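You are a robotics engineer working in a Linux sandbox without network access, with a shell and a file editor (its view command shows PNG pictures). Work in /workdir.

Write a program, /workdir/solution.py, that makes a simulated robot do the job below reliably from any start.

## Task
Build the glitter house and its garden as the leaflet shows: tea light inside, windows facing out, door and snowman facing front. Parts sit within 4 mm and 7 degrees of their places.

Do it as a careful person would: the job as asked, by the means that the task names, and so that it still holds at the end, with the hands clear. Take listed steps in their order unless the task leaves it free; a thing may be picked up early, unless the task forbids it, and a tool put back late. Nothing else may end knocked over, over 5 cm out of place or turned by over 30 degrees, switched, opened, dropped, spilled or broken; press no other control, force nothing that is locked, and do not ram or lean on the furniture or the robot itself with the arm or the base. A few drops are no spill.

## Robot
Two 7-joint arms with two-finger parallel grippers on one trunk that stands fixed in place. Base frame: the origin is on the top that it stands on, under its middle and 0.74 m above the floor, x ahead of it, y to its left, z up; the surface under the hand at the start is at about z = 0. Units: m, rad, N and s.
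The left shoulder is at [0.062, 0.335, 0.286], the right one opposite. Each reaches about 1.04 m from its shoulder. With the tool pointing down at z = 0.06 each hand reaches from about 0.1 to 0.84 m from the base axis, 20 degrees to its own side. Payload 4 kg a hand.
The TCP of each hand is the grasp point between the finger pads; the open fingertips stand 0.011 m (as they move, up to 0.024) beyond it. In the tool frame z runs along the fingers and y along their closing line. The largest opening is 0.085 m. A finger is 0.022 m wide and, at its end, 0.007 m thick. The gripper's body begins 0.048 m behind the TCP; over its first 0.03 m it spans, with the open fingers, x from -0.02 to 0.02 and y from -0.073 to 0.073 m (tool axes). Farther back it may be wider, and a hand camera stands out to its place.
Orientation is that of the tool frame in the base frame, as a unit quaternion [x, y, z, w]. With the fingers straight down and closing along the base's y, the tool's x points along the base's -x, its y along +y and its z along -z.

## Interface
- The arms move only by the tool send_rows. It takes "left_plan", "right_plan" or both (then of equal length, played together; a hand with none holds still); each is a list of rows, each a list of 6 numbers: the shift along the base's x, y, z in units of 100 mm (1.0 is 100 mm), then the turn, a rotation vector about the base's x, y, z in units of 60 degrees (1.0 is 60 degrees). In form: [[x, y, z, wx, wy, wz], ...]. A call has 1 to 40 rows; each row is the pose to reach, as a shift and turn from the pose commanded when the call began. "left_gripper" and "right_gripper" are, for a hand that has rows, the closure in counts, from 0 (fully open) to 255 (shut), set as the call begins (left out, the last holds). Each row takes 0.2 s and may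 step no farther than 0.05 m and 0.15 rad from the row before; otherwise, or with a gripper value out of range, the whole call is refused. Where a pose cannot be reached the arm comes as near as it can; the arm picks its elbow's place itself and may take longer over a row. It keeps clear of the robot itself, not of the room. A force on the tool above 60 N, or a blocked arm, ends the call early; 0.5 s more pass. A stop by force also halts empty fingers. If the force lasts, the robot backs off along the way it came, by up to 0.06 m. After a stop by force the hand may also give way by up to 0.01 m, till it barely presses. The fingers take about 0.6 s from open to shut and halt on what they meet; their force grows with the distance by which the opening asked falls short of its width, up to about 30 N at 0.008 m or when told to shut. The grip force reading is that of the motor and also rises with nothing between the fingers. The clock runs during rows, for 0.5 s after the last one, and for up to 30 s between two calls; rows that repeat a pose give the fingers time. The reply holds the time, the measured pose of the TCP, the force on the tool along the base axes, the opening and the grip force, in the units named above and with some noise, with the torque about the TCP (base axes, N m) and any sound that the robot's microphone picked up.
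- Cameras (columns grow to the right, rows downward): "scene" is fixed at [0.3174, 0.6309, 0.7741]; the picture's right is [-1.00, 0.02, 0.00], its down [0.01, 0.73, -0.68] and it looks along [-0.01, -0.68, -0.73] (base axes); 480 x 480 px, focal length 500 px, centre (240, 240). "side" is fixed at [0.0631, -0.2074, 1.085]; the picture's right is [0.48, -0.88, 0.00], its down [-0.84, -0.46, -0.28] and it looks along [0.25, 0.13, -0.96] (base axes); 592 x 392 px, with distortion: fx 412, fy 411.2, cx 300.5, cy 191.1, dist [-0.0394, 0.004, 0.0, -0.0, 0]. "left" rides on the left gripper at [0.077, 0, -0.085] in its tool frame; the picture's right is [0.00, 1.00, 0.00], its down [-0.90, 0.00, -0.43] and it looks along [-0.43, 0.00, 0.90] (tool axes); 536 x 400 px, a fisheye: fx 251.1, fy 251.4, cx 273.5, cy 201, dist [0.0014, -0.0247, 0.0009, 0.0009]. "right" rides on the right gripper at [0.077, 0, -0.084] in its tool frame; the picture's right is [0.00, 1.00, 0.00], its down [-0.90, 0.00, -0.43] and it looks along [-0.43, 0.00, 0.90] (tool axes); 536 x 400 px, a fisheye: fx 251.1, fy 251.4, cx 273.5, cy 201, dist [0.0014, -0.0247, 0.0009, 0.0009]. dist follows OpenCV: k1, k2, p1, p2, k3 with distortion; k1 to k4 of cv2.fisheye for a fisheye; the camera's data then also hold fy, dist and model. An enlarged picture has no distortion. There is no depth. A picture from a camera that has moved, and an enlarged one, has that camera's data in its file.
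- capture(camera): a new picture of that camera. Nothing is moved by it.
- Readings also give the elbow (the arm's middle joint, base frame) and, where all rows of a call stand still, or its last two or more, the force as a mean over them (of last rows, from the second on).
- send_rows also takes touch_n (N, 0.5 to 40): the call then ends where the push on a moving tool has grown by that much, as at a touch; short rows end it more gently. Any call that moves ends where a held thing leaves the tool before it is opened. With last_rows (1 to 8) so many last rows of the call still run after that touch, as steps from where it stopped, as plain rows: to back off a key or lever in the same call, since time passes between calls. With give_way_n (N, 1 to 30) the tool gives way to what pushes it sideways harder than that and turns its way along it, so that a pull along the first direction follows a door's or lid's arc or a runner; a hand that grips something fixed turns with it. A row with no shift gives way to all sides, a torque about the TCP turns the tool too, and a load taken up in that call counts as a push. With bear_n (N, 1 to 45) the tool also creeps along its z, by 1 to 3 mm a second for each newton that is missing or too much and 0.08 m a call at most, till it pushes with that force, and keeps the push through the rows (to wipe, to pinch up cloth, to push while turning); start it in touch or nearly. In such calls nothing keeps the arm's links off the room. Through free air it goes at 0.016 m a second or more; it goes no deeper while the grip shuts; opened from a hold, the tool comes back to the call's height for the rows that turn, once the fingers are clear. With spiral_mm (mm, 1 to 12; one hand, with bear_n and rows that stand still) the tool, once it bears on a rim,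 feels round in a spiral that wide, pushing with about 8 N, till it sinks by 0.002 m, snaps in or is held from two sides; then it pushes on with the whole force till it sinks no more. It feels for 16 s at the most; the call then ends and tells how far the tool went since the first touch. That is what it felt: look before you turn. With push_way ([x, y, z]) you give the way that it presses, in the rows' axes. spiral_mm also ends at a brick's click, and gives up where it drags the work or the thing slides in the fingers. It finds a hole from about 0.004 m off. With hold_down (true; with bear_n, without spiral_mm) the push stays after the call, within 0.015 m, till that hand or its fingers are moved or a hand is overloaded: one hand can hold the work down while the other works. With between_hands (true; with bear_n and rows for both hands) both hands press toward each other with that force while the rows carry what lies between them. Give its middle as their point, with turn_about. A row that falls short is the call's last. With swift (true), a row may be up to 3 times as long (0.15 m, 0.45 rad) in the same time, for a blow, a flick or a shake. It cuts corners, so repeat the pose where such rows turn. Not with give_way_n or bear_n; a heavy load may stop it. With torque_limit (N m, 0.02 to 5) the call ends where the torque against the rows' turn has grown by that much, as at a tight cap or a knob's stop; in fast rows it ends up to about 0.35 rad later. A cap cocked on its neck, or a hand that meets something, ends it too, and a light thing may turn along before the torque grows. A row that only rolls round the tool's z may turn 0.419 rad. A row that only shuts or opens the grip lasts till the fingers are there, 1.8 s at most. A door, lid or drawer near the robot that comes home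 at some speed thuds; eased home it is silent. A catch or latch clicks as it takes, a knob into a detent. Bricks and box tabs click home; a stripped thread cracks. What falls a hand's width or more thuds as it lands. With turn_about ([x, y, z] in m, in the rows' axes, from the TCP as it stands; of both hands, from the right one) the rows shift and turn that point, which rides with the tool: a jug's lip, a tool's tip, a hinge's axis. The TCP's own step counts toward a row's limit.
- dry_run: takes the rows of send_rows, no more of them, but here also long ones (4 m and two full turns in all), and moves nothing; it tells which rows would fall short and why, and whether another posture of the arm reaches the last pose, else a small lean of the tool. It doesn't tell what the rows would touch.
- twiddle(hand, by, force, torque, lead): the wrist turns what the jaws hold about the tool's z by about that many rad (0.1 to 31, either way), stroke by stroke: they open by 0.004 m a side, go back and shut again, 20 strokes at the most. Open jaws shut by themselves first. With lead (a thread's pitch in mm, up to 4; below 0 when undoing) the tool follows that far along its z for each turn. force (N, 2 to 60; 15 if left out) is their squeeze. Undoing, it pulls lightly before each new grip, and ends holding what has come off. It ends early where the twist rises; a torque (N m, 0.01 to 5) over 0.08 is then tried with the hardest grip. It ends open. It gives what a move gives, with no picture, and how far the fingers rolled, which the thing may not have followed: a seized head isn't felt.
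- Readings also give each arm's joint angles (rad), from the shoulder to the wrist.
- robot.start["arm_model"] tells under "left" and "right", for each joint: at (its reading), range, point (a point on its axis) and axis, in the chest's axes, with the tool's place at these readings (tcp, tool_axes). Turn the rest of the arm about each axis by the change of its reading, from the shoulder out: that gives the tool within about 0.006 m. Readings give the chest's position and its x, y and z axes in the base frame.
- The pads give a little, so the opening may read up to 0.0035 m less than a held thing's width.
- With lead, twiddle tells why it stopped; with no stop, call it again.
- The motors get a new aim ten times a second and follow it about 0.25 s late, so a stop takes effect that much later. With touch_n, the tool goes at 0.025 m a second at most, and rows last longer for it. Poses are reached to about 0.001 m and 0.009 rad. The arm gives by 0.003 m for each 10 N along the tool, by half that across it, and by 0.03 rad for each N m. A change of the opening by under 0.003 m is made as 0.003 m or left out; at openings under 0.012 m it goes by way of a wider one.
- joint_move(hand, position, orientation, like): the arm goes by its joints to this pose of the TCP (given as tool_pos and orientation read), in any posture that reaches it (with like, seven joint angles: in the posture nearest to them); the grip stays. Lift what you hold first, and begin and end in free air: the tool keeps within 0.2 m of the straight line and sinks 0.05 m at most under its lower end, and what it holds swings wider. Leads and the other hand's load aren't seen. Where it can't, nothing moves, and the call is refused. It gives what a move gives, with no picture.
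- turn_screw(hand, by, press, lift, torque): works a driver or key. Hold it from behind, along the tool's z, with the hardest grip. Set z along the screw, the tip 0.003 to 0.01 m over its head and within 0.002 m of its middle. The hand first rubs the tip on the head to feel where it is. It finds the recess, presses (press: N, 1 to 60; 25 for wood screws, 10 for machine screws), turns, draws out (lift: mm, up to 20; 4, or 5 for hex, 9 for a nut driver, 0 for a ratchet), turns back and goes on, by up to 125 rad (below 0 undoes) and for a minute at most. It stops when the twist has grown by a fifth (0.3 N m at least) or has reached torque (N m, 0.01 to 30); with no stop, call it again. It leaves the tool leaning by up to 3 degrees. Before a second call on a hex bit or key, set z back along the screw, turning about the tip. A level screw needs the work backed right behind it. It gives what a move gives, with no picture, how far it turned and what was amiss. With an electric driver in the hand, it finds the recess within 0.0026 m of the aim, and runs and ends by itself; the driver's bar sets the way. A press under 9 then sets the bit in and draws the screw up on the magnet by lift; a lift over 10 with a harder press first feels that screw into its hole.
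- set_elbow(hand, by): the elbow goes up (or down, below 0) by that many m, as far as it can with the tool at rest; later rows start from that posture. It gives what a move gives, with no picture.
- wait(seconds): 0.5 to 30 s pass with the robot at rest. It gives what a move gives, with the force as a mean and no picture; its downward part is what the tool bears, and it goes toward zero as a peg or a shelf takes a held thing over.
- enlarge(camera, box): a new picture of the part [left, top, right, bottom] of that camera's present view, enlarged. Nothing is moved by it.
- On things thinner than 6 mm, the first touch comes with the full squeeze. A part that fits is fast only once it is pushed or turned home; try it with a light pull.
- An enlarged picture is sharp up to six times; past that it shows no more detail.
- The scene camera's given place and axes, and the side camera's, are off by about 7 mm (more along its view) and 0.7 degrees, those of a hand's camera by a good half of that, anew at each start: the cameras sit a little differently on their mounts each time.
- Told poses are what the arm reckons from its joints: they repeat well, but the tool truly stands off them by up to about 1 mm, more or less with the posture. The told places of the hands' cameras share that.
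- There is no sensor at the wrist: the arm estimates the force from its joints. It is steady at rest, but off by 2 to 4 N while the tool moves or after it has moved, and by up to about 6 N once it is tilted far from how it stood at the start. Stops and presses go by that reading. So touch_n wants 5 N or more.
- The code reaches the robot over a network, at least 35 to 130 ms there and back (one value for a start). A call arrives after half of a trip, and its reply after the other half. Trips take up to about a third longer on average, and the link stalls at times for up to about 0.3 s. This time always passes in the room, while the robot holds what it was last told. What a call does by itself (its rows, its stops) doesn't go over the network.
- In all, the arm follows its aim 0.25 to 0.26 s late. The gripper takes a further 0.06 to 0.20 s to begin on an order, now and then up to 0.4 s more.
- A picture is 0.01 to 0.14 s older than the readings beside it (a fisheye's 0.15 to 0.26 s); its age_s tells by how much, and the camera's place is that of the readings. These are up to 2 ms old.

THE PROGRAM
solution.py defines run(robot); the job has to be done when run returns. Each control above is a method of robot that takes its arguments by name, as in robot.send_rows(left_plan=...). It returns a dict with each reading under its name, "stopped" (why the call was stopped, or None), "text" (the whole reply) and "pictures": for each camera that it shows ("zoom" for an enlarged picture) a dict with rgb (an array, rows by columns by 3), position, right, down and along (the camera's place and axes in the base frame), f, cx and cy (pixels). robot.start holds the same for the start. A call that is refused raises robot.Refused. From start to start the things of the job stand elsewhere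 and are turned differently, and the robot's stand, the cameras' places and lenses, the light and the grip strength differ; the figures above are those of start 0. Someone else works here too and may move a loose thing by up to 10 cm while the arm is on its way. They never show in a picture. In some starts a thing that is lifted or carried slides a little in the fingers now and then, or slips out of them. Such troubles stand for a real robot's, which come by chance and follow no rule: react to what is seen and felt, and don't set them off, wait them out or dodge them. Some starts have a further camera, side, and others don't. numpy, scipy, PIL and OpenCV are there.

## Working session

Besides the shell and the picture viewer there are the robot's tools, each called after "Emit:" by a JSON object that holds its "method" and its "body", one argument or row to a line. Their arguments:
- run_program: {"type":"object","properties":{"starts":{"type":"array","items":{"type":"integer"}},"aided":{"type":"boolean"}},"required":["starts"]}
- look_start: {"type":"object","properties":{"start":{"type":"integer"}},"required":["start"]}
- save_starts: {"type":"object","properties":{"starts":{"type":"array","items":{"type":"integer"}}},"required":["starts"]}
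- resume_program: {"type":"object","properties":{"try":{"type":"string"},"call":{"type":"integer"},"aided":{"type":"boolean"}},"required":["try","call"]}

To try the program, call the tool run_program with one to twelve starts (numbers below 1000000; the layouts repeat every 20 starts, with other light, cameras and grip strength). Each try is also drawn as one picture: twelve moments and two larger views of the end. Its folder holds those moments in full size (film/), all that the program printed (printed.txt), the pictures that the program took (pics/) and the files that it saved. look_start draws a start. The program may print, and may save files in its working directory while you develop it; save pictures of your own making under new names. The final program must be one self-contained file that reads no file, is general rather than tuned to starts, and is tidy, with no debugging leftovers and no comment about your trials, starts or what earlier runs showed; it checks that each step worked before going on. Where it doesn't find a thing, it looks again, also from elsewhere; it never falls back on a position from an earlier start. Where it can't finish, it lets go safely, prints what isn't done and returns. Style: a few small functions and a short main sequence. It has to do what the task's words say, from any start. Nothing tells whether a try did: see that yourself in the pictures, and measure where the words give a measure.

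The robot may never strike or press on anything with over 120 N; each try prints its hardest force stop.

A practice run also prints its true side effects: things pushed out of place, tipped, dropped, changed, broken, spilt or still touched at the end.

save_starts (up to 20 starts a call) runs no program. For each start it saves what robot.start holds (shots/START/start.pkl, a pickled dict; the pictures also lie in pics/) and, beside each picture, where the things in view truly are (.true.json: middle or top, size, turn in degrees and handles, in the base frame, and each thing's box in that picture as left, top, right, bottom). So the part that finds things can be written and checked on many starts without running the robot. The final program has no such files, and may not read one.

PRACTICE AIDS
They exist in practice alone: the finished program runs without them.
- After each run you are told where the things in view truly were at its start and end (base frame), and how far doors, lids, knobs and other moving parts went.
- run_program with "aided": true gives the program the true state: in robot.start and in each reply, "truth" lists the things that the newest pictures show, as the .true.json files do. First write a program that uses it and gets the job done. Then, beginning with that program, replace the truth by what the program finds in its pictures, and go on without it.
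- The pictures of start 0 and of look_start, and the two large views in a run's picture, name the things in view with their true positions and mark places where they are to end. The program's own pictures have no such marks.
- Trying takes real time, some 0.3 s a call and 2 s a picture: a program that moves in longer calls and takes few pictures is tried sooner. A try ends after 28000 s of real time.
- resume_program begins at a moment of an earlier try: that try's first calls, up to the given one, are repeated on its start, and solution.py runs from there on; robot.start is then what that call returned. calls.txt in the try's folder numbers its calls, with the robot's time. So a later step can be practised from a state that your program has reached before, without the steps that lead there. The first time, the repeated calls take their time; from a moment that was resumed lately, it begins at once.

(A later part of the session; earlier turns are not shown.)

```bash
cd /workdir; cat src/d_robot.py src/e_routes.py src/f_finding.py
```

```text
# ---------------------------------------------------------------- the robot

DOWN = pose(pitch=180)
UPPER_ARM, FOREARM, WRIST, OPEN = 420.0, 314.0, 310.0, 85.6


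@lru_cache(None)
def hand_shape(gap):
    inner, tip, knuckle = gap / 2, fingertip(gap), 62 + gap * 0.155

    def level(z, half_width, y0, y1):
        return box((-half_width, half_width), (y0, y1), (z,))

    finger = [np.vstack([level(tip, 11, inner, inner + 7), level(tip - 6.5, 11.5, inner, inner + 12.5),
                         level(tip - 39, 12.5, inner, inner + 12.5)]),
              np.vstack([level(tip - 39, 19, inner + 1, inner + 18), level(tip - 46, 19, inner, inner + 31), level(-60, 19, 5, 25)]),
              np.vstack([level(tip - 46, 14, inner + 10, inner + 31), level(gap * 0.3 - 60, 14, knuckle - 15, knuckle),
                         level(-92, 14, 20, knuckle), level(-110, 14, 20, 40)])]
    body = [np.vstack([level(-48, 19, -20, 20), level(-97, 32, -38, 38)]), lathe([(39, -97), (39, -135), (47, -160), (47, -350)], 12),
            box((-56, -30), (-16, 16), (-121, -82)), box((30, 88), (-15, 15), (-125, -89)), box((30, 82), (-46, 46), (-172, -133))]
    return Shape([(ROBOT, p) for p in finger + [f * (1, -1, 1) for f in finger] + body], 14)


def pads_shape(gap):
    """The finger pads as their own camera sees them."""
    tip = fingertip(gap)
    pad = np.array([(x, y, z) for x, y in ((-11, 0), (9, 0), (11, 1.2), (11, 7.5), (-11, 7.5)) for z in (-37.5, 0)])
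    finger = [(BLACK, pad), (ROBOT, box((-12, 12), (7, 14), (-45, -5))), (ROBOT, box((-19, 19), (-1, 20), (-70, -35)))]
    return Shape([(colour, (p + (0, gap / 2, tip)) * (1, side, 1)) for colour, p in finger for side in (1, -1)], 1.5)


@lru_cache(None)
def trunk():
    columns = [lathe([(48, 0), (48, 200), (55, 290), (40, 345)], 16, (60, y)) for y in (-331, 331)]
    mast = [lathe([(45, 0), (45, 90)], 12), box((-130, 60), (-28, 28), (90, 135)), box((-130, 25), (-22, 22), (135, 700))]
    return [Thing("trunk", Shape([(ROBOT, p)], 5)) for p in columns + mast]


def tool_pose(x, y, z, yaw, pitch):
    """At yaw 0 the hand's camera looks away from the robot; pitch lifts its gaze."""
    return pose(x, y, z, yaw, -pitch) @ DOWN


class Arm:
    """One arm with its gripper and camera."""

    def __init__(self, robot, side):
        self.robot, self.side, self.sign = robot, side, 1 if side == "left" else -1
        self.shoulder = np.add(robot.start["chest position"], robot.start["arm_model"][side]["point"][1]) * 1000
        self.read(robot.start)
        self.lens = robot.start["pictures"][side]
        self.mount = inv(self.T) @ camera_pose(self.lens)
        self.correction, self.white, self.width = np.eye(4), np.full(3, 200.0), OPEN
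        self.home = tool_pose(450, 400 * self.sign, 330, -90 * self.sign, 0)

    def read(self, reply):
        position, turn, gap, elbow = (np.array(reply[f"{self.side}_{k}"]) for k in ("tool_pos", "orientation", "finger_gap", "elbow"))
        self.T = frame(position * 1000, Rotation.from_quat(turn).as_matrix())
        self.gap, self.elbow = float(np.clip(gap * 1000, 0, OPEN)), elbow * 1000
        return reply["stopped"]

    def call(self, control, **arguments):
        try:
            return getattr(self.robot, control)(**arguments)
        except self.robot.Refused as refusal:
            raise Trouble(f"{control} was refused: {refusal}") from refusal

    def parts(self):
        wrist = moved(self.T, -WRIST * UP)
        links = Shape([(ROBOT, rod(wrist, self.elbow, 48)), (ROBOT, rod(self.elbow, self.shoulder, 55))], 30)
        return [Thing("hand", hand_shape(round(self.gap)), self.T), Thing("links", links)]

    def waypoint(self, T):
        """Position, lean and yaw of a pose, and the twist of the wrist there. The yaw never wraps within the wrist's range."""
        lean = unit(np.cross(-UP, T[:3, 2]))[:2] * angle(-UP, T[:3, 2])
        x, y, _ = T[:3, 1] @ nudge(np.r_[0, 0, 0, lean, 0])[:3, :3]
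        ahead, left, _ = moved(T, -WRIST * UP) - self.shoulder
        neutral = np.degrees(np.arctan2(left, ahead)) + 180
        twist = (np.degrees(np.arctan2(-x, y)) - neutral + 180) % 360 - 180
        return np.r_[T[:3, 3], lean, neutral + twist], twist

    def raised_elbow(self, T):
        to_wrist = moved(T, -WRIST * UP) - self.shoulder
        along = min(UPPER_ARM, (UPPER_ARM ** 2 - FOREARM ** 2 + to_wrist @ to_wrist) / (2 * norm(to_wrist)))
        up = unit(UP - unit(to_wrist) * unit(to_wrist)[2])
        return self.shoulder + unit(to_wrist) * along + up * np.sqrt(max(0, UPPER_ARM ** 2 - along ** 2))

    def strain(self, T):
        """How near a pose is to the limits of the arm, which lie at 1."""
        wrist = moved(T, -WRIST * UP)
        bend = angle(unit(wrist - self.raised_elbow(T)), T[:3, 2])
        return max(abs(self.waypoint(T)[1]) / 155, bend / 112, abs(norm(wrist - self.shoulder) - 485) / 222)

    def effort(self, T):
        strain = self.strain(T)
        return (max(0, strain - 0.6) * 12) ** 2 + norm(T[:2, 3] - self.home[:2, 3]) / 150 if strain < 1 else np.inf

    def line(self, start, goal, step=46):
        """Poses from start (left out) to goal, a row apart."""
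        a, b = self.waypoint(start)[0], self.waypoint(goal)[0]
        count = int(max(norm((b - a)[:3]) / step, (1.6 * norm((b - a)[3:5]) + abs(b - a)[5]) / 8.2)) + 1
        return [nudge(np.r_[w[:5], 0]) @ pose(yaw=w[5]) @ DOWN for w in np.linspace(a, b, count + 1)[1:]]

    def rows(self, poses):
        rows, turn = [], np.zeros(3)
        for T in poses:
            short = Rotation.from_matrix(T[:3, :3] @ self.T[:3, :3].T).as_rotvec()
            turn = min(short, short - 2 * np.pi * unit(short), key=lambda way: norm(way - turn))
            rows.append([*((T[:3, 3] - self.T[:3, 3]) / 100).tolist(), *(turn * 3 / np.pi).tolist()])
        return rows

    def reaches(self, poses):
        rows = self.rows(poses)[::-1][::len(poses) // 40 + 1][::-1]
        try:
            return "fall short" not in self.call("dry_run", **{f"{self.side}_plan": rows})["text"]
        except Trouble:
            return False

    def follow(self, poses, gap=None, **options):
        """Moves through the poses and rests at the last. Returns why it stopped early, if it did."""
        poses = [*poses, poses[-1]]
        if gap is not None:
            options[f"{self.side}_gripper"] = int(np.clip(round(255 * (1 - gap / OPEN)), 0, 255))
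        while poses:
            count = next((k for k, T in enumerate(poses) if k == 40 or turn_between(self.T, T) > 170), len(poses))
            stopped = self.read(self.call("send_rows", **{f"{self.side}_plan": self.rows(poses[:count])}, **options))
            if stopped:
                return stopped
            if norm(self.T[:3, 3] - poses[count - 1][:3, 3]) > 6 or turn_between(self.T, poses[count - 1]) > 4:
                return "the arm fell short"
            poses = poses[count:]
        return None

    def go(self, poses, gap=None):
        stopped = self.follow(poses, gap)
        if stopped:
            raise Trouble(stopped)

    def glide(self, goal, step=12):
        """Goes straight to a pose and takes out what it is left off by."""
        self.go(self.line(self.T, goal, step))
        if norm(self.T[:3, 3] - goal[:3, 3]) > 0.25 or turn_between(self.T, goal) > 0.15:
            self.go([goal])

    def fingers(self, gap):
        self.go([self.T] * 3, gap)

    def holds(self):
        """Shuts the fingers, and tells whether they halt at the width of what they are to hold."""
        self.follow([self.T] * 3, 0)
        return abs(self.gap - self.width) < (1.6 if self.width < 5 else 3.5)

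    def reset_posture(self):
        self.read(self.call("joint_move", hand=self.side, position=(self.home[:3, 3] / 1000).tolist(),
                            orientation=Rotation.from_matrix(self.home[:3, :3]).as_quat().tolist(), like=[-0.17, 0.2, 0, 1.55, 0, 1.4, -1.4]))

    def camera(self):
        return self.T @ self.mount

    def picture(self, point, radius):
        """An enlarged picture of what lies within the radius of a point."""
        x, y, z = moved(inv(self.camera()), point)
        half = np.clip(np.arctan2(radius, norm((x, y, z))) * self.lens["f"], 16, 130)
        centre = unit(np.array([x, y])) * np.arctan2(np.hypot(x, y), z) * self.lens["f"] + (self.lens["cx"], self.lens["cy"])
        centre = np.clip(centre, half, np.array(self.lens["rgb"].shape[1::-1]) - half)
        return self.call("enlarge", camera=self.side, box=[int(v) for v in (*centre - half, *centre + half)])["pictures"]["zoom"]

    def locate_camera(self):
        """Finds where the camera truly sits on the hand, by the open fingers."""
        view, pads = View(self.picture(self.T[:3, 3], 50), self), Thing("pads", pads_shape(self.gap), self.T)
        balance_white(self, [view])
        refine([view], [(pads, np.zeros(6))], [], (12, 8, 4, 2, 1, 0.6), [([view], (6, 6, 6, 0, 0, 0))])
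        self.correction = inv(view.told) @ view.local


# ---------------------------------------------------------------- finding ways

CRUISE, MARGIN = 175.0, 20.0


def best_first(options, *penalties):
    """The options, given as (cost, option), by rising cost; the slow penalties are added only where they matter."""
    queue = sorted((cost, k, 0, option) for k, (cost, option) in enumerate(options))
    while queue and queue[0][0] < np.inf:
        cost, k, stage, option = heapq.heappop(queue)
        if stage == len(penalties):
            yield option
        else:
            heapq.heappush(queue, (cost + penalties[stage](option), k, stage + 1, option))


class Hand:
    """An arm's hand at some opening, with what it holds (a shape and its pose in the hand), among obstacles."""

    def __init__(self, arm, gap, obstacles, load=None):
        self.arm, self.obstacles = arm, [(t.shape, inv(t.T)) for t in obstacles]
        self.bodies = [(hand_shape(round(gap)), np.eye(4))] + [load] * bool(load)

    def clearance(self, T, limit=MARGIN):
        limit = min(limit, self.lowest(T))
        for (body, local), (shape, back) in itertools.product(self.bodies, self.obstacles):
            there = back @ T @ local
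            limit = body.distance(shape, inv(there), limit) if shape.radius < min(100, body.radius) else shape.distance(body, there, limit)
        return limit

    def lowest(self, T):
        return min(moved(T @ local, body.outline)[:, 2].min() for body, local in self.bodies)

    def passes(self, poses, margin):
        return all(self.arm.strain(T) < 1.05 for T in poses) and all(self.clearance(T, margin) >= margin for T in poses)

    def ways_out(self, T):
        """Poses at cruising height that can be reached straight from T, without coming closer to anything."""
        rise, margin = CRUISE - self.lowest(T), min(8, self.clearance(T) - 0.7)
        if rise < 1:
            yield T
            return
        back = -T[:3, 2]
        for way in (back, UP, back + UP, *(2 * UP + pose(yaw=yaw)[:3, 0] for yaw in range(0, 360, 45))):
            goal = shifted(T, way / max(way[2], 0.4) * rise)
            if self.passes(self.arm.line(T, goal, 10), margin):
                yield goal

    def retreat(self, T):
        """The direction in which to back away from T."""
        way = (next(self.ways_out(T), shifted(T, UP)) - T)[:3, 3]
        return unit(way) if way.any() else -T[:3, 2]

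    def routes(self, start, goal):
        """Ways from start to goal: out of the tight place, across at cruising height, and in."""
        rng, line = np.random.default_rng(0), self.arm.line
        outs, ins = (list(itertools.islice(self.ways_out(T), 2)) for T in (start, goal))
        for attempt in range(40 * bool(outs and ins)):
            a, b = outs[attempt // 2 % len(outs)], ins[attempt % len(ins)]
            across = line(a, b)
            if attempt >= 4:
                via = shifted(across[rng.integers(len(across))], rng.uniform((-60, -120, 0), (160, 120, 100)))
                across = line(a, via) + line(via, b)
            if self.passes(across, min(self.clearance(a), self.clearance(b)) - 1):
                yield line(start, a, 22) + across + line(b, goal, 22)


# ---------------------------------------------------------------- looking for things

TOUR = [(450, 400, 330, 270, 0), (330, 0, 250, 230, 0), (220, 30, 250, 140, 10), (330, 130, 250, 50, 0),
        (190, 200, 300, 35, 30), (330, 470, 300, 110, 0), (240, 330, 320, 190, 15)]
TABLE_TOP = (0, -620), (620, 620)
WOBBLE = np.array([1, 1, 1, 0.2, 0.2, 0.2])  # how far a camera may be off its told pose


class Cell:
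    """The two arms, and the things that they have found."""

    def __init__(self, robot):
        self.arms = [Arm(robot, "left"), Arm(robot, "right")]
        self.table = Thing("table", Shape([(UNKNOWN, box((-50, 800), (-900, 900), (-20, 0)))]))
        self.base = Thing("base", base_shape())
        self.racks = [Thing("wall rack", rack_shape(220, 222)), Thing("tree rack", rack_shape(215, 213))]
        self.parts = kit(self.base, *self.racks)
        self.scene, self.lost = [], None

    def other(self, arm):
        return self.arms[arm is self.arms[0]]

    def load(self, arm):
        return next((part for part in self.parts if part.carrier is arm), None)

    def obstacles(self, arm, *but):
        other = self.other(arm)
        return [t for t in self.scene if t.carrier is not arm and t not in but] + trunk() + other.parts() * (other not in but)

    def hand(self, arm, gap=None):
        load = self.load(arm)
        return Hand(arm, gap or arm.gap, self.obstacles(arm), load and (load.shape, load.local))

    def travel(self, arm, goal, gap=None):
        """Takes a hand to a pose if there is a clear way, and tells whether there was."""
        route = next((r for r in itertools.islice(self.hand(arm, gap).routes(arm.T, goal), 3) if arm.reaches(r)), None)
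        if route:
            arm.go(route, gap)
        return bool(route)

    def park(self, *arms):
        for arm in arms:
            if self.load(arm) is None and norm(arm.T - arm.home) > 2:
                if not self.travel(arm, arm.home):
                    arm.go(arm.line(arm.T, next(self.hand(arm).ways_out(shifted(arm.T, 5 * UP)), arm.T), 20))
                if norm(arm.T - arm.home) > 2 or norm(arm.elbow - arm.raised_elbow(arm.home)) > 70:
                    arm.reset_posture()

    def view(self, arm, point, radius):
        return View(arm.picture(point, radius), arm, [p for a in self.arms for p in a.parts()] + trunk())

    def tour(self):
        """Wide views of the whole table."""
        views = []
        for arm in self.arms:
            self.park(self.other(arm))
            for x, y, z, yaw, pitch in TOUR * (self.load(arm) is None):
                if self.travel(arm, tool_pose(x, y * arm.sign, z, yaw * arm.sign, pitch), OPEN):
                    views.append(self.view(arm, moved(arm.camera(), np.array([0, -100, 300])), 400))
        return views

    def face(self, thing, arms, unlike=(), hidden_by=(), axis=None):
        """Takes a free hand to where its camera sees most of a thing, and returns its arm.

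        It looks from another side than the cameras at the poses unlike, and if it can, along a level axis.
        """
        middle, options = thing.middle(), []
        screens = [t for t in self.scene if t.name != thing.name and t.carrier not in self.arms] + [thing, *hidden_by, *trunk()]
        for azimuth, slope in itertools.product(range(0, 360, 20), (20, 38, 52, 63)):
            toward = pose(yaw=azimuth, pitch=slope)[:3, 2]
            eye = middle + toward * (230 + thing.shape.radius)
            seen = np.mean(in_sight(thing, eye, screens, 150)[2])
            amiss = sum(max(0, 75 - angle(toward, unit(T[:3, 3] - middle))) for T in unlike)
            if axis is not None:
                amiss += (min(angle(unit(toward[:2]), way * unit(axis[:2])) for way in (1, -1)) / 11) ** 2
            for arm, aside in itertools.product([a for a in arms if self.load(a) is None], (0, -25, 25)):
                T = tool_pose(*eye, azimuth + 180 + aside, slope - 33) @ frame(-arm.mount[:3, 3])
                way = norm((arm.waypoint(T)[0] - arm.waypoint(arm.T)[0]) / (50, 50, 50, 15, 15, 15))
                options.append((-40 * np.log(seen + 0.005) + amiss + way + arm.effort(T) + abs(aside) / 3 + abs(slope - 42) / 4, (arm, T)))
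        clear = best_first(options, lambda option: 0 if self.hand(option[0], OPEN).clearance(option[1], 25) >= 25 else np.inf)
        for arm, T in itertools.islice(clear, 25):
            self.park(self.other(arm))
            if self.travel(arm, T, OPEN):
                return arm
        raise Trouble(f"no place to see the {thing.name} from")

    def look_at(self, thing, margin, unlike=()):
        return self.view(self.face(thing, self.arms, [view.T for view in unlike]), thing.middle(), thing.shape.radius + margin)

    def check(self, thing, views):
        """Fits a thing, and what it sits on, to views; it has to be about where it was thought to be."""
        carrier = [(thing.carrier, (2, 2, 0.5, 0, 0, 1))] if isinstance(thing.carrier, Thing) else []
        if track(views, carrier + [(thing, np.multiply(thing.freedom, 0.15 if carrier else 0.3))], self.scene, [([v], WOBBLE) for v in views[1:]]):
            raise Lost(thing)

    def spot(self, thing, views, region=TABLE_TOP, ruled_out=()):
        """Puts a thing where it fits the views best, and tells how well that is."""
        self.scene += [t for t in (thing, *self.parts) if (t is thing or t.rides_on(thing)) and t not in self.scene]
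        evidence = Evidence(thing, views, self.scene, ruled_out)
        thing.T = search(thing, evidence, *region)[0]
        return evidence.agreement(thing.T)

    def fit_closely(self, thing, views):
        """Fits a thing to views of it from near its present place, and tells whether its edges and colours are there."""
        place, cameras, fits = thing.middle()[:2], [view.local for view in views], []
        riders = [(t, np.zeros(6)) for t in self.scene if t.carrier is thing]
        for T in [thing.T, *distinct(search(thing, Evidence(thing, views, self.scene), place - 14, place + 14), thing.shape)[:3]]:
            thing.T = T
            edges = max(fit(views, riders + [(thing, thing.freedom)], self.scene, (5, 2.5, 1.2, 0.6), [([v], WOBBLE) for v in views]))
            fits.append((edges, colour_fit(thing, views, self.scene), thing.T))
            for view, camera in zip(views, cameras):
                view.local = camera
        edges, colours, thing.T = max(fits, key=lambda found: found[0] + found[1] / 3)
        return edges > 0.68 and colours > 0.25

    def examine(self, thing):
        """Tells whether a thing is about where it was spotted, by a close look from two sides."""
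        spotted, views = thing.T, []
        for _ in range(2):
            views.append(self.look_at(thing, 22, views))
            found = self.fit_closely(thing, views)
            if not found:
                thing.T = spotted
        return found

    def find(self, thing, views, region=TABLE_TOP):
        """Looks closely at the likeliest places in the views till the thing is found."""
        ruled_out = []
        for _ in range(3):
            if self.spot(thing, views, region, ruled_out) < 0.02 and ruled_out:
                break
            if self.examine(thing):
                thing.settle()
                return True
            ruled_out.append(thing.middle())
        return False

    def find_again(self, thing):
        """Looks for a thing round its last place, and then all over the table."""
        if isinstance(thing.carrier, Thing):
            self.find_again(thing.carrier)
        thing.put(thing.T)
        first = self.look_at(thing, 140)
        near = thing.middle()[:2] - 140, thing.middle()[:2] + 140
        if not self.find(thing, [first, self.look_at(thing, 140, [first])], near) and not self.find(thing, self.tour()):
            raise Trouble(f"the {thing.name} is nowhere to be seen")

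    def calibrate(self, views):
        """Finds the base, and by it each camera's white and how it is truly turned on the hand."""
        groups = [(arm, [view for view in views if view.arm is arm]) for arm in self.arms]
        for arm, own in groups:
            balance_white(arm, own)
        if self.spot(self.base, views) < 0.5:
            raise Trouble("the base is nowhere to be seen")
        for windows in ((12, 8, 4, 2), (2, 1, 0.6)):
            refine(views, [(self.base, (20, 20, 0, 0, 0, 5))], self.scene, windows, [(own, (0, 0, 0, 0.5, 0.5, 0.5)) for _, own in groups])
        for arm, own in groups:
            balance_white(arm, own, self.base)
            arm.correction = inv(own[0].told) @ own[0].local

    def mark_surroundings(self, views):
        leaflet, tray = Thing("leaflet", leaflet_shape()), Thing("tray", tray_shape())
        for thing, region in ((leaflet, TABLE_TOP), (tray, ((0, -850), (620, 850)))):
            if self.spot(thing, views, region) < 0.25:
                self.scene.remove(thing)
            else:
                refine(views, [(thing, (30, 40, 0, 0, 0, 12))], self.scene, (40, 20, 10, 5))
        tray.shape = Shape([(UNKNOWN, box((-141, 141), (-123, 123), (0, 70)))], 10)
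        self.scene.append(Thing("room wall", Shape([(CREAM, box((0, 50), (-900, 900), (0, 700)))]), pose(max(self.base.T[0, 3] + 350, leaflet.T[0, 3] + 228))))

    def survey(self):
        for arm in self.arms:
            arm.locate_camera()
            arm.go(arm.line(arm.T, shifted(arm.T, UP * (330 - arm.T[2, 3]))))
            arm.reset_posture()
        views = self.tour()
        self.calibrate(views)
        self.mark_surroundings(views)
        for rack in reversed(self.racks):
            if self.spot(rack, views) < 0.15:
                self.find_again(rack)
            refine(views, [(rack, rack.freedom)], self.scene, (8, 4, 2, 1))
        loose = sorted((part for part in self.parts if part.carrier is None), key=lambda part: -part.shape.radius)
        for part in loose:
            self.spot(part, views)
        for part in loose:
            if not self.examine(part):
                self.find_again(part)
```

```bash
cd /workdir; cat src/c_vision.py; cat dev/hook.py dev/fake.py dev/fakeall.sh dev/build.py dev/lg.sh
```

```text
# ---------------------------------------------------------------- seeing

# For each colour: log(R/G) and log(B/G) under white light, their spreads, and the range of its brightness against the base's.
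COLOURS = np.float32([
    (0.04, -0.05, 0.09, 0.12, 0.36, 9),     # white
    (0.09, -0.10, 0.14, 0.14, 0.30, 9),     # cream
    (0.22, -0.19, 0.21, 0.11, 0.20, 9),     # beige
    (1.10, -0.08, 0.47, 0.22, 0.05, 9),     # red
    (0.58, -0.25, 0.19, 0.18, 0.05, 0.6),   # brick
    (-0.27, -0.58, 0.36, 0.25, 0.03, 9),    # green
    (-0.42, -0.18, 0.32, 0.16, 0.03, 9),    # teal
    (0.05, -0.04, 0.14, 0.17, 0.01, 0.42),  # black
    (0.27, -0.70, 0.16, 0.25, 0.30, 9),     # amber
    (0.65, -0.85, 0.17, 0.30, 0.08, 9),     # orange
    (0.39, -0.55, 0.17, 0.17, 0.05, 0.42),  # brown
    (0.24, -0.36, 0.12, 0.16, 0.15, 9),     # wood
    (0.34, -0.40, 0.12, 0.17, 0.05, 9),     # rack
    (0.01, 0.00, 0.12, 0.13, 0.01, 0.60),   # slot
    (0.07, -0.06, 0.16, 0.20, 0.01, 9),     # robot
    (0.19, -0.30, 0.10, 0.15, 0.05, 9),     # unknown, mostly the table
])
SKEW = 25.0  # how far the boards, the leaflet and the tray may be turned from facing the robot


def likeness(rgb, colour):
    """How well white-balanced pixels fit a colour, from 0 to 1."""
    u, v, u_spread, v_spread, darkest, brightest = np.moveaxis(COLOURS[colour], -1, 0)
    r, g, b = np.moveaxis(np.log(rgb + 0.03), -1, 0)
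    light = np.log(rgb @ np.float32([1, 1, 1]) / 3 + 1e-3)
    beyond = np.maximum(0, np.maximum(np.log(darkest) - light, light - np.log(brightest)))
    return np.exp(-0.5 * (((r - g - u) / u_spread) ** 2 + ((b - g - v) / v_spread) ** 2) ** 2 - 0.5 * (beyond / 0.15) ** 2)


class View:
    """An enlarged picture, the pose of its camera (T), which rides on a hand (local), and the robot's parts that may show in it."""

    def __init__(self, picture, arm, robot_parts=()):
        self.told, self.mount = arm.T, inv(arm.T) @ camera_pose(picture)
        self.local, self.arm, self.robot_parts = arm.T @ arm.correction, arm, list(robot_parts)
        self.raw, self.f, self.centre = picture["rgb"], picture["f"], np.array([picture["cx"], picture["cy"]])
        self.size = np.array(self.raw.shape[1::-1])

    T = property(lambda self: self.local @ self.mount)

    def rgb(self, blur):
        return cv2.GaussianBlur(self.raw.astype(np.float32), (0, 0), blur) / np.float32(self.arm.white)

    def project(self, points):
        local = moved(inv(self.T), points)
        return local[..., :2] / np.maximum(local[..., 2:], 1e-3) * self.f + self.centre

    def rays(self, pixels):
        return unit(np.column_stack([(pixels - self.centre) / self.f, np.ones(len(pixels))]) @ self.T[:3, :3].T)

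    def shows(self, pixels, border=0):
        return ((pixels >= border) & (pixels <= self.size - 1 - border)).all(-1)

    def scale(self, point):
        """Pixels to a mm at a point."""
        return self.f / norm(point - self.T[:3, 3])


def camera_pose(picture):
    axes = Rotation.from_matrix(np.column_stack([picture[k] for k in ("right", "down", "along")]))
    return frame(np.array(picture["position"]) * 1000, axes.as_matrix())


def visible_edges(view, thing, scene, most):
    """Points on the thing's edges that should show in the view, their normals in the picture, and the colours on both sides."""
    eye, rows = view.T[:3, 3], thing.shape.edges
    to_eye = moved(inv(thing.T), eye) - rows[:, :3]
    first, second = (np.sum(rows[:, k:k + 3] * to_eye, axis=1) > 0 for k in (6, 9))
    rows = rows[(first != second) | (first & (np.sum(rows[:, 6:9] * rows[:, 9:], axis=1) < 0.7))]
    rows = rows[view.shows(view.project(moved(thing.T, rows[:, :3])), 6)]
    rows = rows[np.random.default_rng(0).permutation(len(rows))[:most]]
    points = moved(thing.T, rows[:, :3])
    pixels = view.project(points)
    normals = unit(view.project(moved(thing.T, rows[:, :3] + 0.1 * rows[:, 3:6])) - pixels)[:, ::-1] * (1, -1)
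    rays = view.rays(np.vstack([pixels, pixels - 1.5 * normals, pixels + 1.5 * normals]))
    reach, colour, facing = (np.split(a, 3) for a in cast(eye, rays, [*scene, *view.robot_parts]))
    distance = norm(points - eye, axis=1)
    apart = np.abs(np.minimum(reach[1], 1e4) - np.minimum(reach[2], 1e4)) > 8
    keep = (reach[0] > distance - 0.8) & ((colour[1] != colour[2]) | (np.sum(facing[1] * facing[2], axis=1) < 0.7) | apart)
    for side in (1, 2):
        keep &= (colour[side] != ROBOT) | (reach[side] > distance + 5)
    return rows[keep, :3], pixels[keep], normals[keep], colour[1][keep], colour[2][keep]


def match_edges(view, thing, scene, window, most=800):
    """Looks up to window mm across each visible edge for the step in the picture that fits its colours."""
    points, pixels, normals, before, after = visible_edges(view, thing, scene, most)
    if not len(points):
        return points, pixels, normals, np.zeros(0)
    span = max(2.0, window * view.scale(thing.middle()))
    step = max(0.5, span / 24)
    side = int(np.ceil(max(2.5, 2 * step) / step))
    offsets = np.arange(-np.ceil(span / step) - side, np.ceil(span / step) + side + 1) * step
    grid = (pixels[:, None] + normals[:, None] * offsets[:, None]).astype(np.float32)
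    profile = cv2.remap(view.rgb(max(0.9, step)), grid[..., 0], grid[..., 1], cv2.INTER_CUBIC, borderMode=cv2.BORDER_REPLICATE)
    profile = np.maximum(profile, 0)
    slope = norm(np.gradient(profile, axis=1), axis=2)
    a, b = profile[:, :-2 * side], profile[:, 2 * side:]
    contrast = norm(a - b, axis=2) / (norm(a + b, axis=2) / 2 + 0.1)
    fits = np.ones_like(contrast)
    for here, own, other in ((a, before, after), (b, after, before)):
        fits *= np.where((own >= ROBOT)[:, None], 1 - 0.6 * likeness(here, other[:, None]), 0.25 + 0.75 * likeness(here, own[:, None]))
    left, mid, right = slope[:, side - 1:-side - 1], slope[:, side:-side], slope[:, side + 1:1 - side]
    quality = contrast / (contrast + 0.12) * fits * ((mid >= left) & (mid > right))
    best = (quality * np.exp(-0.5 * (offsets[side:-side] / span) ** 2)).argmax(1)
    k = np.arange(len(points)), best
    fine = (right[k] - left[k]) / np.maximum(2 * (2 * mid[k] - left[k] - right[k]), 1e-9)
    found = offsets[side + best] + np.clip(fine, -0.5, 0.5) * step
    return points, pixels + normals * found[:, None], normals, quality[k]


def refine(views, free, scene, windows=(5, 2.5, 1.2, 0.6), loose=()):
    """Moves things, and loose cameras, till the edges of the models lie on those of the pictures.

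    free: pairs of a thing and how far it may be off along and about its own axes; loose: the same for groups of views.
    Returns for each thing the share of its edges that were found where the model has them.
    """
    groups = [([thing], spread) for thing, spread in free] + list(loose)
    starts = [[member.local for member in members] for members, _ in groups]
    spread = np.concatenate([s for _, s in groups]).astype(float)
    active, x = np.flatnonzero(spread), np.zeros(len(spread))
    scene = list(scene) + [thing for thing, _ in free if thing not in scene]

    def misfit(x):
        for k, (members, _) in enumerate(groups):
            change = nudge(x[6 * k:6 * k + 6])
            for member, start in zip(members, starts[k]):
                member.local = start @ change
        return np.concatenate([np.sum((v.project(moved(t.T, p)) - m) * n, axis=1) for v, t, (p, m, n, _) in matches])

    for window in (*windows, windows[-1]):
        matches = [(v, t, match_edges(v, t, scene, window)) for v in views for t, _ in free]
        quality = np.concatenate([m[3] for _, _, m in matches])
        scale = np.concatenate([np.full(len(m[3]), v.scale(t.middle())) for v, t, m in matches])
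        error = misfit(x)
        jacobian = np.column_stack([(misfit(x + 1e-3 * np.eye(len(x))[k]) - error) / 1e-3 for k in active])
        step = np.zeros(len(active))
        for share in (1, 0.5, 0.35, 0.25, 0.25):
            tolerance = np.maximum(0.5, share * window * scale)
            weight = quality / (1 + ((error + jacobian @ step) / tolerance) ** 2) ** 2 / (tolerance + 1.5) ** 2
            step = -np.linalg.solve(jacobian.T * weight @ jacobian + np.diag(spread[active] ** -2),
                                    jacobian.T @ (weight * error) + x[active] / spread[active] ** 2)
        x[active] += step
        error = misfit(x)
    found = (np.abs(error) < np.maximum(1.0, 0.45 * scale)) & (quality > 0.1)
    owner = np.concatenate([np.full(len(m[3]), [t for t, _ in free].index(t)) for _, t, m in matches])
    return [found[owner == k].sum() / (np.sum(owner == k) + 8) for k in range(len(free))]


def in_sight(thing, eye, scene, most=400):
    """Points on the thing's faces, their colours, and how squarely each is seen from the eye (0 if it is hidden)."""
    shape = thing.shape
    chances = 1 / np.bincount(shape.colours)[shape.colours]
    chosen = np.random.default_rng(0).choice(len(chances), most, p=chances / chances.sum())
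    points, normals = moved(thing.T, shape.faces[chosen, :3]), shape.faces[chosen, 3:] @ thing.T[:3, :3].T
    rays = unit(points - eye)
    free = cast(eye, rays, scene)[0] > norm(points - eye, axis=1) - 0.01
    return points, shape.colours[chosen], free * np.maximum(0, -np.sum(normals * rays, axis=1))


def colour_at(view, points, colours, within=0.0):
    """How well the picture shows these colours at these points, or within some mm of them."""
    pixels = view.project(points)
    around = pixels + np.array([(0, 0), (1, 0), (0, 1), (-1, 0), (0, -1)])[:, None] * within * view.scale(points[0])
    u, v = np.moveaxis(np.round(np.clip(around, 0, view.size - 1)).astype(int), -1, 0)
    return likeness(view.rgb(0.7)[v, u], colours).max(0) * view.shows(pixels)


def colour_fit(thing, views, scene):
    """How well the worst of the thing's colours shows where it should."""
    found, seen = np.zeros((2, len(COLOURS)))
    for view in views:
        points, colours, weights = in_sight(thing, view.T[:3, 3], scene + view.robot_parts)
        np.add.at(found, colours, weights * colour_at(view, points, colours, 1.0))
        np.add.at(seen, colours, weights)
    return min(found[seen > 12] / seen[seen > 12], default=0)


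def turn_to_nose(head, views, scene):
    """Turns the head about its axis to where its nose shows, or else is hidden. Tells whether that was a large turn."""
    turns = np.arange(-180, 180)
    points = moved(head.T @ pose(yaw=90), lathe([(r, NOSE_HEIGHT) for r in (11.5, 13, 14.5)], len(turns)))
    votes = np.zeros(len(points))
    for view in views:
        eye = view.T[:3, 3]
        reach, colour, _ = cast(eye, unit(points - eye), scene + view.robot_parts)
        votes += ((reach > norm(points - eye, axis=1)) | (colour == ORANGE)) * (colour_at(view, points, ORANGE) - 0.2)
    best = turns[np.argmax(gaussian_filter1d(votes.reshape(3, -1).sum(0), 6, mode="wrap") - np.abs(turns) / 1000)]
    head.T = head.T @ pose(yaw=best)
    return abs(best) > 5


def fit(views, free, scene, *options):
    """As refine, but it also finds the nose if the last of the things has one."""
    shares, thing = refine(views, free, scene, *options), free[-1][0]
    if ORANGE in thing.shape.colours and turn_to_nose(thing, views, scene):
        shares = refine(views, free, scene, *options)
    return shares


def track(views, free, scene, loose=()):
    """Follows things over a short way, or else a longer one. Returns one that does not show there, if there is one."""
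    members = [thing for thing, _ in free] + views
    before = [member.local for member in members]
    for windows in ((5, 3, 2, 1.5, 1, 0.8), (15, 10, 6, 3, 1.5, 1, 0.8)):
        shares = fit(views, free, scene, windows, loose)
        missed = next((thing for (thing, _), share in zip(free, shares) if share < 0.42), None)
        if not missed:
            break
        for member, local in zip(members, before):
            member.local = local
    return missed


class Evidence:
    """Tells how much better a thing at some pose would explain the colours in the views than the rest of the scene does."""

    def __init__(self, thing, views, scene, ruled_out=()):
        self.middle, self.ruled_out = thing.shape.middle, ruled_out
        self.blocks = [t for t in scene + trunk() if t is not thing and t.name in ("leaflet", "tray", "trunk")]
        members = [thing] + [t for t in scene if t.rides_on(thing)]
        self.others = [t for t in scene if t not in members]
        places = [np.eye(4) if t is thing else t.pose_on(thing) for t in members]
        rows = np.vstack([np.column_stack([moved(T, t.shape.faces[:, :3]), t.shape.faces[:, 3:] @ T[:3, :3].T, t.shape.colours,
                                           np.full(len(t.shape.faces), t.shape.spacing ** 2)]) for t, T in zip(members, places)])
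        often = np.sqrt(np.bincount(rows[:, 6].astype(int), rows[:, 7]))[rows[:, 6].astype(int)] / rows[:, 7]
        often[rows[:, 6] == RACK] *= 3
        rows = rows[np.random.default_rng(0).choice(len(rows), 1000, p=1 / often / np.sum(1 / often))]
        self.points, self.normals = rows[:, :3].astype(np.float32), rows[:, 3:6].astype(np.float32)
        self.size = norm(self.points, axis=1).max()
        self.palette, self.colours = np.unique(rows[:, 6].astype(int), return_inverse=True)
        self.maps = [(view, *self.study(view)) for view in views]

    def study(self, view):
        width, height = view.size // 4
        pixels = np.mgrid[:height, :width][::-1].reshape(2, -1).T * 4 + 1.5
        reach, colour, _ = cast(view.T[:3, 3], view.rays(pixels), self.others + view.robot_parts)
        colour = cv2.resize(colour.reshape(height, width).astype(np.uint8), view.size.tolist(), interpolation=cv2.INTER_NEAREST)
        rgb = view.rgb(0.7)
        table = rgb[(colour == UNKNOWN) & (likeness(rgb, UNKNOWN) > 0.02)][::10] + 0.03
        if len(table) > 3000:
            rgb *= np.exp([COLOURS[UNKNOWN, 0], 0, COLOURS[UNKNOWN, 1]]) / np.median(table / table[:, 1:2], axis=0)
        known = np.maximum(*(likeness(rgb, spread(colour, np.ones((5, 5)))) for spread in (cv2.erode, cv2.dilate)))
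        own = np.array([likeness(rgb, c) for c in self.palette])
        return reach.reshape(height, width), own - np.maximum(known, 0.5 * (1 - own))

    def weigh(self, poses, count=1000):
        """For each pose: the evidence summed over the views, and the most that it could be."""
        R, origin = poses[:, :3, :3].astype(np.float32), poses[:, None, :3, 3].astype(np.float32)
        points, normals = self.points[:count] @ R.transpose(0, 2, 1) + origin, self.normals[:count] @ R.transpose(0, 2, 1)
        total, most = np.zeros((2, len(poses)))
        for view, reach, gain in self.maps:
            near = np.flatnonzero(view.shows(view.project(poses[:, :3, 3]), -self.size * view.scale(poses[:, :3, 3].mean(0)) - 40))
            pixels = view.project(points[near])
            n, m = np.nonzero(view.shows(pixels, 1))
            (u, v), n = (pixels[n, m].T + 0.5).astype(int), near[n]
< truncated lines 262-273 >
...     *(t.shape.solids[0].distance(moved(inv(t.T), middles)) < 8 for t in self.blocks)]
        return total / np.sqrt(most + 0.3) - np.any(barred, axis=0)

    def agreement(self, T):
        return np.divide(*self.weigh(T[None]))[0]


def set_down(shape, rotations, places, scene):
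    """Poses that put the shape's middle over the places, resting on the table or on a board."""
    poses = np.tile(np.eye(4), (len(places), 1, 1))
    poses[:, :3, :3], poses[:, :2, 3] = rotations, places - (rotations @ shape.middle)[:, :2]
    points = shape.outline @ rotations.transpose(0, 2, 1) + poses[:, None, :3, 3]
    floor = np.zeros(points.shape[:2])
    for board in (t for t in scene if t.name in BOARDS):
        size = board.shape.solids[0].corners.max(0)
        floor[(np.abs(moved(inv(board.T), points)[..., :2]) < size[:2] - 3).all(-1)] = size[2]
    poses[:, 2, 3] = (floor - points[..., 2]).max(1)
    return poses


def varied_best(poses, scores, shape, count):
    """Indices of the best poses, with no more than a few of them alike in place and attitude."""
    order = np.argsort(-scores)
    cells = np.round(np.column_stack([(poses[:, :2, :3] @ shape.middle + poses[:, :2, 3]) / 60, poses[:, 2, 2] * 1.4]))
    taken = Counter()
    ranks = [taken.update([cell]) or taken[cell] for cell in map(tuple, cells[order])]
    return order[np.argsort(np.array(ranks) > 3 + count / 15, kind="stable")[:count]]


def search(thing, evidence, low, high):
    """The poses that fit the evidence best, with the thing's middle between the corners low and high."""
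    rng, shape, standing = np.random.default_rng(0), thing.shape, thing.rests is None
    below = [] if standing else evidence.others

    def attitudes(n):
        yaws, spins = rng.uniform(-1, 1, (2, n))
        tilts, rolls = np.zeros((2, n)) if standing else np.array(thing.rests)[rng.integers(len(thing.rests), size=n)].T
        return Rotation.from_euler("ZXZ", np.column_stack([yaws * (SKEW if standing else 180) - 90, tilts, spins * rolls]), True).as_matrix()

    places = rng.uniform(low, high, (int(np.clip(np.prod(np.subtract(high, low)), 4000, 24000)), 2))
    poses = set_down(shape, attitudes(len(places)), places, below)
    scores = evidence.score(poses, 30 + 30 * standing)
    for parents, children, step, count in ((300, 12, 1, 60), (100, 25, 0.7, 100), (50, 30, 0.5, 150), (24, 30, 0.35, 200),
                                           (16, 30, 0.2, 300), (12, 30, 0.12, 400), (12, 30, 0.06, 400)):
        poses = np.repeat(poses[varied_best(poses, scores, shape, parents)], children, axis=0)
        vary = (np.arange(len(poses)) % children > 0)[:, None] * step
        turns = rng.normal(size=(len(poses), 3)) * vary * ((0, 0, 9) if standing else (8, 8, 25))
        rotations = Rotation.from_rotvec(turns, degrees=True).as_matrix() @ poses[:, :3, :3]
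        anew = (rng.random(len(poses)) < vary[:, 0] - 0.4) | standing & (rotations[:, 1, 0] > -np.cos(np.radians(SKEW)))
        rotations[anew] = attitudes(anew.sum())
        places = (poses[:, :2, :3] @ shape.middle + poses[:, :2, 3]) + rng.normal(size=(len(poses), 2)) * vary * (4 + shape.radius / 8)
        poses = set_down(shape, rotations, np.clip(places, low, high), below)
        scores = evidence.score(poses, count * (1 + standing))
        best = scores.reshape(-1, children).argmax(1) + np.arange(0, len(poses), children)
        poses, scores = poses[best], scores[best]
    poses = np.array([*poses, *(T for T in thing.slots() if np.array_equal(np.clip(T[:2, 3], low, high), T[:2, 3]))])
    return poses[np.argsort(-evidence.score(poses))]


def distinct(poses, shape):
    """The poses that differ from all before them."""
    marks = poses[:, :3, :3] @ (shape.middle + 10 * UP) + poses[:, :3, 3]
    return [T for k, T in enumerate(poses) if not k or norm(marks[:k] - marks[k], axis=1).min() > 3]


def balance_white(arm, views, base=None):
    """Takes a camera's white from the base's top or, while that is unknown, from the coolest of its bright pixels."""
    pixels, samples = np.mgrid[:530:6, :530:6].reshape(2, -1).T, []
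    for view in views:
        shown = pixels
        if base:
            _, colour, normal = cast(view.T[:3, 3], view.rays(pixels), [base, *view.robot_parts])
            shown = pixels[(colour == WHITE) & (normal[:, 2] > 0.9)]
        samples.append(view.raw[shown[:, 1], shown[:, 0]].astype(float))
    samples = np.vstack(samples)
    if not base:
        samples = samples[samples.min(1) >= np.percentile(samples.min(1), 90)]
        samples = samples[samples[:, 2] / samples[:, 0] >= np.median(samples[:, 2] / samples[:, 0])]
    arm.white = np.median(samples, axis=0)


# ---- development hook: logs only
import pickle, sys, time, traceback
LOG, SNAPS, STATE = open('log.txt', 'w'), [], {'t': 0, 'n': 0, 'truth': {}, 'cell': None}
NAMES = {'tea light': 'battery tea light', 'roof': 'house roof', 'base': 'snowy base', 'left wall': 'side wall', 'right wall': 'side wall', 'left fence': 'picket fence', 'right fence': 'picket fence'}
def note(*a): print(f"{STATE['n']:4d} {STATE['t']:6.1f}", *a, file=LOG, flush=True)
def v6(T): return np.round(np.r_[T[:3, 3], Rotation.from_matrix(T[:3, :3]).as_rotvec(degrees=True)], 1).tolist()
def true_off(t):
    name = NAMES.get(t.name, t.name.replace('left ', '').replace('right ', ''))
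    c = [q for q in STATE['truth'] if q['name'] == name]
    if not c: return ''
    m = moved(t.T, t.shape.middle * ((0, 0, 1) if 'head' in name else 1)); q = min(c, key=lambda q: norm(np.array(q['centre']) * 1000 - m))
    return f"true{np.round(np.array(q['centre']) * 1000 - m, 1).tolist()} y{q['yaw']}/{np.degrees(np.arctan2(t.T[1, 0], t.T[0, 0])):.0f} t{q['tilt']}/{angle(t.T[:3, 2], UP):.1f}"
_call = Arm.call
def call(self, control, **k):
    try: r = _call(self, control, **k)
    except Trouble as e: note('REFUSED', str(e)[:200]); raise
    STATE['n'] += 1; STATE['t'] = r.get('t', STATE['t'])
    if control == 'enlarge': STATE['truth'] = r.get('truth', {})
    if control == 'dry_run' and 'fall short' in r['text']: note('  dry:', r['text'][:170])
    if control in ('send_rows', 'joint_move'):
        s = self.side; snd = [l for l in r['text'].split('\n') if 'sound' in l or 'hear' in l]
        rows = k.get(s + '_plan')
        if rows:
            w = np.array(rows[-1]); G = frame(self.T[:3, 3] + w[:3] * 100, Rotation.from_rotvec(w[3:] * np.pi / 3).as_matrix() @ self.T[:3, :3])
            A = frame(np.array(r[s + '_tool_pos']) * 1000, Rotation.from_quat(r[s + '_orientation']).as_matrix())
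            if not r['stopped'] and (norm((G - A)[:3, 3]) > 3 or turn_between(G, A) > 2): note('  SHORT', np.round((A - G)[:3, 3], 1), round(turn_between(G, A), 1), np.round(np.degrees(r[s + '_joint angles'])), len(rows))
        if r['stopped'] or snd or 'touch_n' in k or k.get(s + '_gripper') == 255 or control == 'joint_move':
            note(' ', control, s, 'gap', round(r[s + '_finger_gap'] * 1000, 1), 'F', r[s + '_force'], 'z', round(r[s + '_tool_pos'][2] * 1000, 1), r['stopped'] or '', snd or '')
    return r
Arm.call = call
def snap(label, views, free, scene, windows, loose):
    things = list(scene) + [t for t, _ in free if t not in scene]
    vs = [dict(jpg=cv2.imencode('.jpg', v.raw, [1, 96, cv2.IMWRITE_JPEG_SAMPLING_FACTOR, cv2.IMWRITE_JPEG_SAMPLING_FACTOR_444])[1], told=v.told, local=v.local, mount=v.mount, f=v.f, centre=v.centre, side=v.arm.side, white=v.arm.white, state=getattr(v, 'state', None)) for v in views]
    SNAPS.append(dict(truth=STATE['truth'], label=label, n=STATE['n'], views=vs, things=[(t.name, t.T, t.carrier.name if isinstance(t.carrier, Thing) else None) for t in things],
                      free=[(t.name, s) for t, s in free], windows=windows, loose=[([views.index(v) for v in g], s) for g, s in loose]))
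_view = Cell.view
def view(self, *a):
    v = _view(self, *a); v.state = [(b.T, b.gap, b.elbow) for b in self.arms]; STATE['cell'] = self; return v
Cell.view = view
_refine = refine
def refine(views, free, scene, windows=(5, 2.5, 1.2, 0.6), loose=()):
    label = sys._getframe(1).f_code.co_name; label = sys._getframe(2).f_code.co_name if label == 'fit' else label; label = label.replace('fit_closely', 'examine'); before = [t.T for t, _ in free]; cams = [g[0].T for g, _ in loose]
    new = not (SNAPS and STATE.get('last') is views[-1])
    if new and (len(views) < 5 or label == 'calibrate'): snap(label, views, free, scene, windows, loose)
    STATE['last'] = views[-1]
    out = _refine(views, free, scene, windows, loose)
    p = free[-1][0]; rel = ''
    if label == 'measure':
        plan = sys._getframe(2).f_locals['plan']; w = v6(inv(plan.support.T @ plan.seat) @ p.T); rel = f' seat{w[:5] if p.round else w}'
    if label != 'examine': note(f'#{len(SNAPS) - 1}', label, ' | '.join(f"{t.name} {s:.2f}" + (f" d{v6(inv(b) @ t.T)} {true_off(t)}" if t is p else f" {true_off(t).split(' y')[0]}") for (t, _), b, s in zip(free, before, out)) + rel)
    else: STATE.setdefault('edges', []).append(round(float(out[-1]), 2))
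    return out
def logged(cls, name, text):
    old = getattr(cls, name)
    def new(self, *a, **k):
        try: r = old(self, *a, **k)
        except Trouble as e: note(name, 'RAISED', type(e).__name__, getattr(e.args[0], 'name', e.args[0])); raise
        note(name, text(self, r, *a)); return r
    setattr(cls, name, new)
logged(Cell, 'spot', lambda s, r, t, *a: f'{t.name} {r:.2f} {v6(t.T)}')
logged(Cell, 'fit_closely', lambda s, r, t, v: f"#{len(SNAPS) - 1} examine {t.name} {max(STATE.pop('edges'))} {len(v)}v {r} col {colour_fit(t, v, s.scene):.2f} {v6(t.T)} {true_off(t)}")
logged(Builder, 'choose', lambda s, p, t: f"{t.name} {p.arm.side} on {p.support.name} lean {angle((t.T @ p.grip.T)[:3, 2], -UP):.0f}/{angle((p.support.T @ p.seat @ p.grip.T)[:3, 2], -UP):.0f} grip {np.round(moved(p.grip.T, UP * (fingertip(p.grip.width) - 11))).tolist()}")
logged(Builder, 'pick', lambda s, r, t, p: t.name)
logged(Builder, 'place', lambda s, r, t, p: t.name)
logged(Builder, 'install', lambda s, r, t: f'{t.name} DONE off {np.round(min(t.offset(t.support, q) for q in t.seats), 1).tolist()}')
_print = print
def print(*a, **k):
    if 'file' not in k: note('PRINT', *a)
    _print(*a, **k)
logged(Cell, 'find_again', lambda s, r, t: t.name)
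_run = run
def run(robot):
    t0 = time.time()
    try: _run(robot)
    except Exception: note(traceback.format_exc()); print(traceback.format_exc()[-400:])
    finally:
        pickle.dump(SNAPS, open('snaps.pkl', 'wb')); note('END real', round(time.time() - t0), 'cpu', round(time.process_time()))
# kinematic stand-in for the robot, to test the planning on all layouts
from kit_truth import *
import time
ARG=sys.argv[1:]
def true_pose(s,name,shape):
    t=[t for t in truth(s) if t['name']==name][0]; c=np.array(t['centre'])*1000; mid=shape.middle.copy()
    if 'head' in name: mid[:2]=0
    if t['tilt']==0: return S.pose(*c,t['yaw'])@S.pose(*-mid)
    rng=np.random.default_rng(s+int(os.environ.get('SEED',0)))
    R=S.pose(yaw=t['yaw'],roll=t['tilt']) if 'roof' in name else S.pose(yaw=t['yaw']+(0 if 'SEED' not in os.environ else rng.uniform(0,360)),roll=t['tilt'])@S.pose(yaw=rng.uniform(-60,60)+180)
    return R,c
import os
class FA(S.Arm):
    clock=0
    def follow(self,poses,gap=None,**o):
        prev=self.T
        for T in poses:
            assert S.norm(T[:3,3]-prev[:3,3])<50 and S.turn_between(T,prev)<8.59; prev=T
        FA.clock+=0.2*len(poses)+0.8
        self.T=poses[-1]; self.elbow=self.raised_elbow(self.T)
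        if gap is not None: self.gap=gap if gap>0 else self.gap-S.PLAY
    def reaches(self,poses): return True
    def reset_posture(self): self.T=self.home; self.elbow=self.raised_elbow(self.T)
class FB(S.Builder):
    def view(self,arm,*a): FA.clock+=2; return S.Thing("",None,arm.camera())
    def check(self,*a): pass
    def measure(self,*a): FA.clock+=4
    def choose(self,part):
        t0=time.time(); p=super().choose(part); ob=self.obstacles(p.arm,part)
        a,b=part.T@p.grip.T,p.support.T@p.seat@p.grip.T
        r=[self.room(p.arm,p.grip.width,T@p.grip.T,ob) for T in (part.T,p.support.T@p.seat)]
        txt=f"{part.name[:12]}:{p.arm.side[0]}{'*' if p.support is not part.support else ''} l{S.angle(a[:3,2],-S.UP):.0f}/{S.angle(b[:3,2],-S.UP):.0f} r{r[0]:.1f}/{r[1]:.1f} s{p.arm.strain(a):.2f}/{p.arm.strain(b):.2f} h{self.hover(p,part,ob)} t{time.time()-t0:.0f}"
        if 'ALL' in os.environ or min(r)<2.5 or '*' in txt or 'l0/0' not in txt or time.time()-t0>8: print('   ',txt)
        return p
LF={1:(452,-10),2:(488,26),4:(487,9),5:(489,17),6:(491,6),9:(499,-96),10:(497,14),12:(498,-8),14:(451,-67),18:(448,148),19:(398,-12),16:(401,148)}
TR={1:(280,-686),9:(324,-736),14:(284,-735),16:(232,-535),18:(280,-535),19:(222,-634),15:(334,-586),13:(281,-641)}
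S.Arm=FA; S.fit=S.refine=lambda *a,**k:[1]
for s in map(int,ARG):
    class R: start=pickle.load(open(f'/workdir/shots/{s}/start.pkl','rb'))
    b=FB(R); tn={t.name:t for t in true_things(s)}; FA.clock=0; t0=time.time()
    b.base.T=tn['snowy base'].T; b.racks[0].T=tn['left rack'].T; b.racks[1].T=tn['right rack'].T
    lf=S.Thing('leaflet',S.leaflet_shape(),S.pose(*LF.get(s,(max(b.base.T[0,3]+125,[t for t in true_things(s) if t.name=='door wall'][0].T[0,3]+122),b.base.T[1,3]+15,-90))[:2],0,-90))
    b.scene=[b.base,*b.racks,lf,S.Thing('room wall',S.Shape([(S.CREAM,S.box((0,50),(-900,900),(0,700)))]),S.pose(lf.T[0,3]+245))]
    b.scene.append(S.Thing('tray',S.Shape([(S.UNKNOWN,S.box((-141,141),(-123,123),(0,70)))],10),S.pose(*TR.get(s,(lf.T[0,3]-160,round((b.racks[1].T[1,3]+315)/50)*50-636)),0,-90)))
    for p in b.parts:
        if p.carrier is None:
            T=true_pose(s,{'tea light':'battery tea light','roof':'house roof'}.get(p.name,p.name),p.shape)
            p.T=S.set_down(p.shape,T[0][None,:3,:3],T[1][None,:2],b.scene)[0] if isinstance(T,tuple) else T
    b.scene+=b.parts
    for a in b.arms: a.reset_posture()
    print(s,'tour',len(b.tour()))
    try:
        for p in b.parts:
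            if p.carrier is None: b.look_at(p,22,[b.look_at(p,22)])
        for p in b.parts: b.install(p)
    except S.Trouble as e: print('   TROUBLE',e)
    print('   clock',round(FA.clock),'cpu',round(time.time()-t0),flush=True)
export OMP_NUM_THREADS=1 OPENBLAS_NUM_THREADS=1
python3 dev/fake.py ${1:-0 1 2 3 4 5 6 7 8 9} > /tmp/a.txt 2>&1 &
python3 dev/fake.py ${2:-10 11 12 13 14 15 16 17 18 19} > /tmp/b.txt 2>&1; wait; cat /tmp/a.txt /tmp/b.txt
import glob,sys
src=''.join(open(f).read() for f in sorted(glob.glob('/workdir/src/*.py')))
open('/workdir/dev/sol.py','w').write(src)
extra=''.join(open(f).read() for f in sys.argv[2:])
if len(sys.argv)>1: open('/workdir/solution.py','w').write(src+extra)
# dev/lg.sh RUN from-pattern count : compact log excerpt
grep -m1 -A${3:-20} -- "$2" runs/$1/log.txt | sed -e 's/, /,/g' -e 's/-0\.0\b/0/g' -e 's/\b0\.0\b/0/g' -e 's/send_rows //' -e 's/measure //' -e 's/  */ /g' -e 's/; the commanded pose.*//' -e 's/stopped in row/row/' | cut -c1-${4:-230}
```

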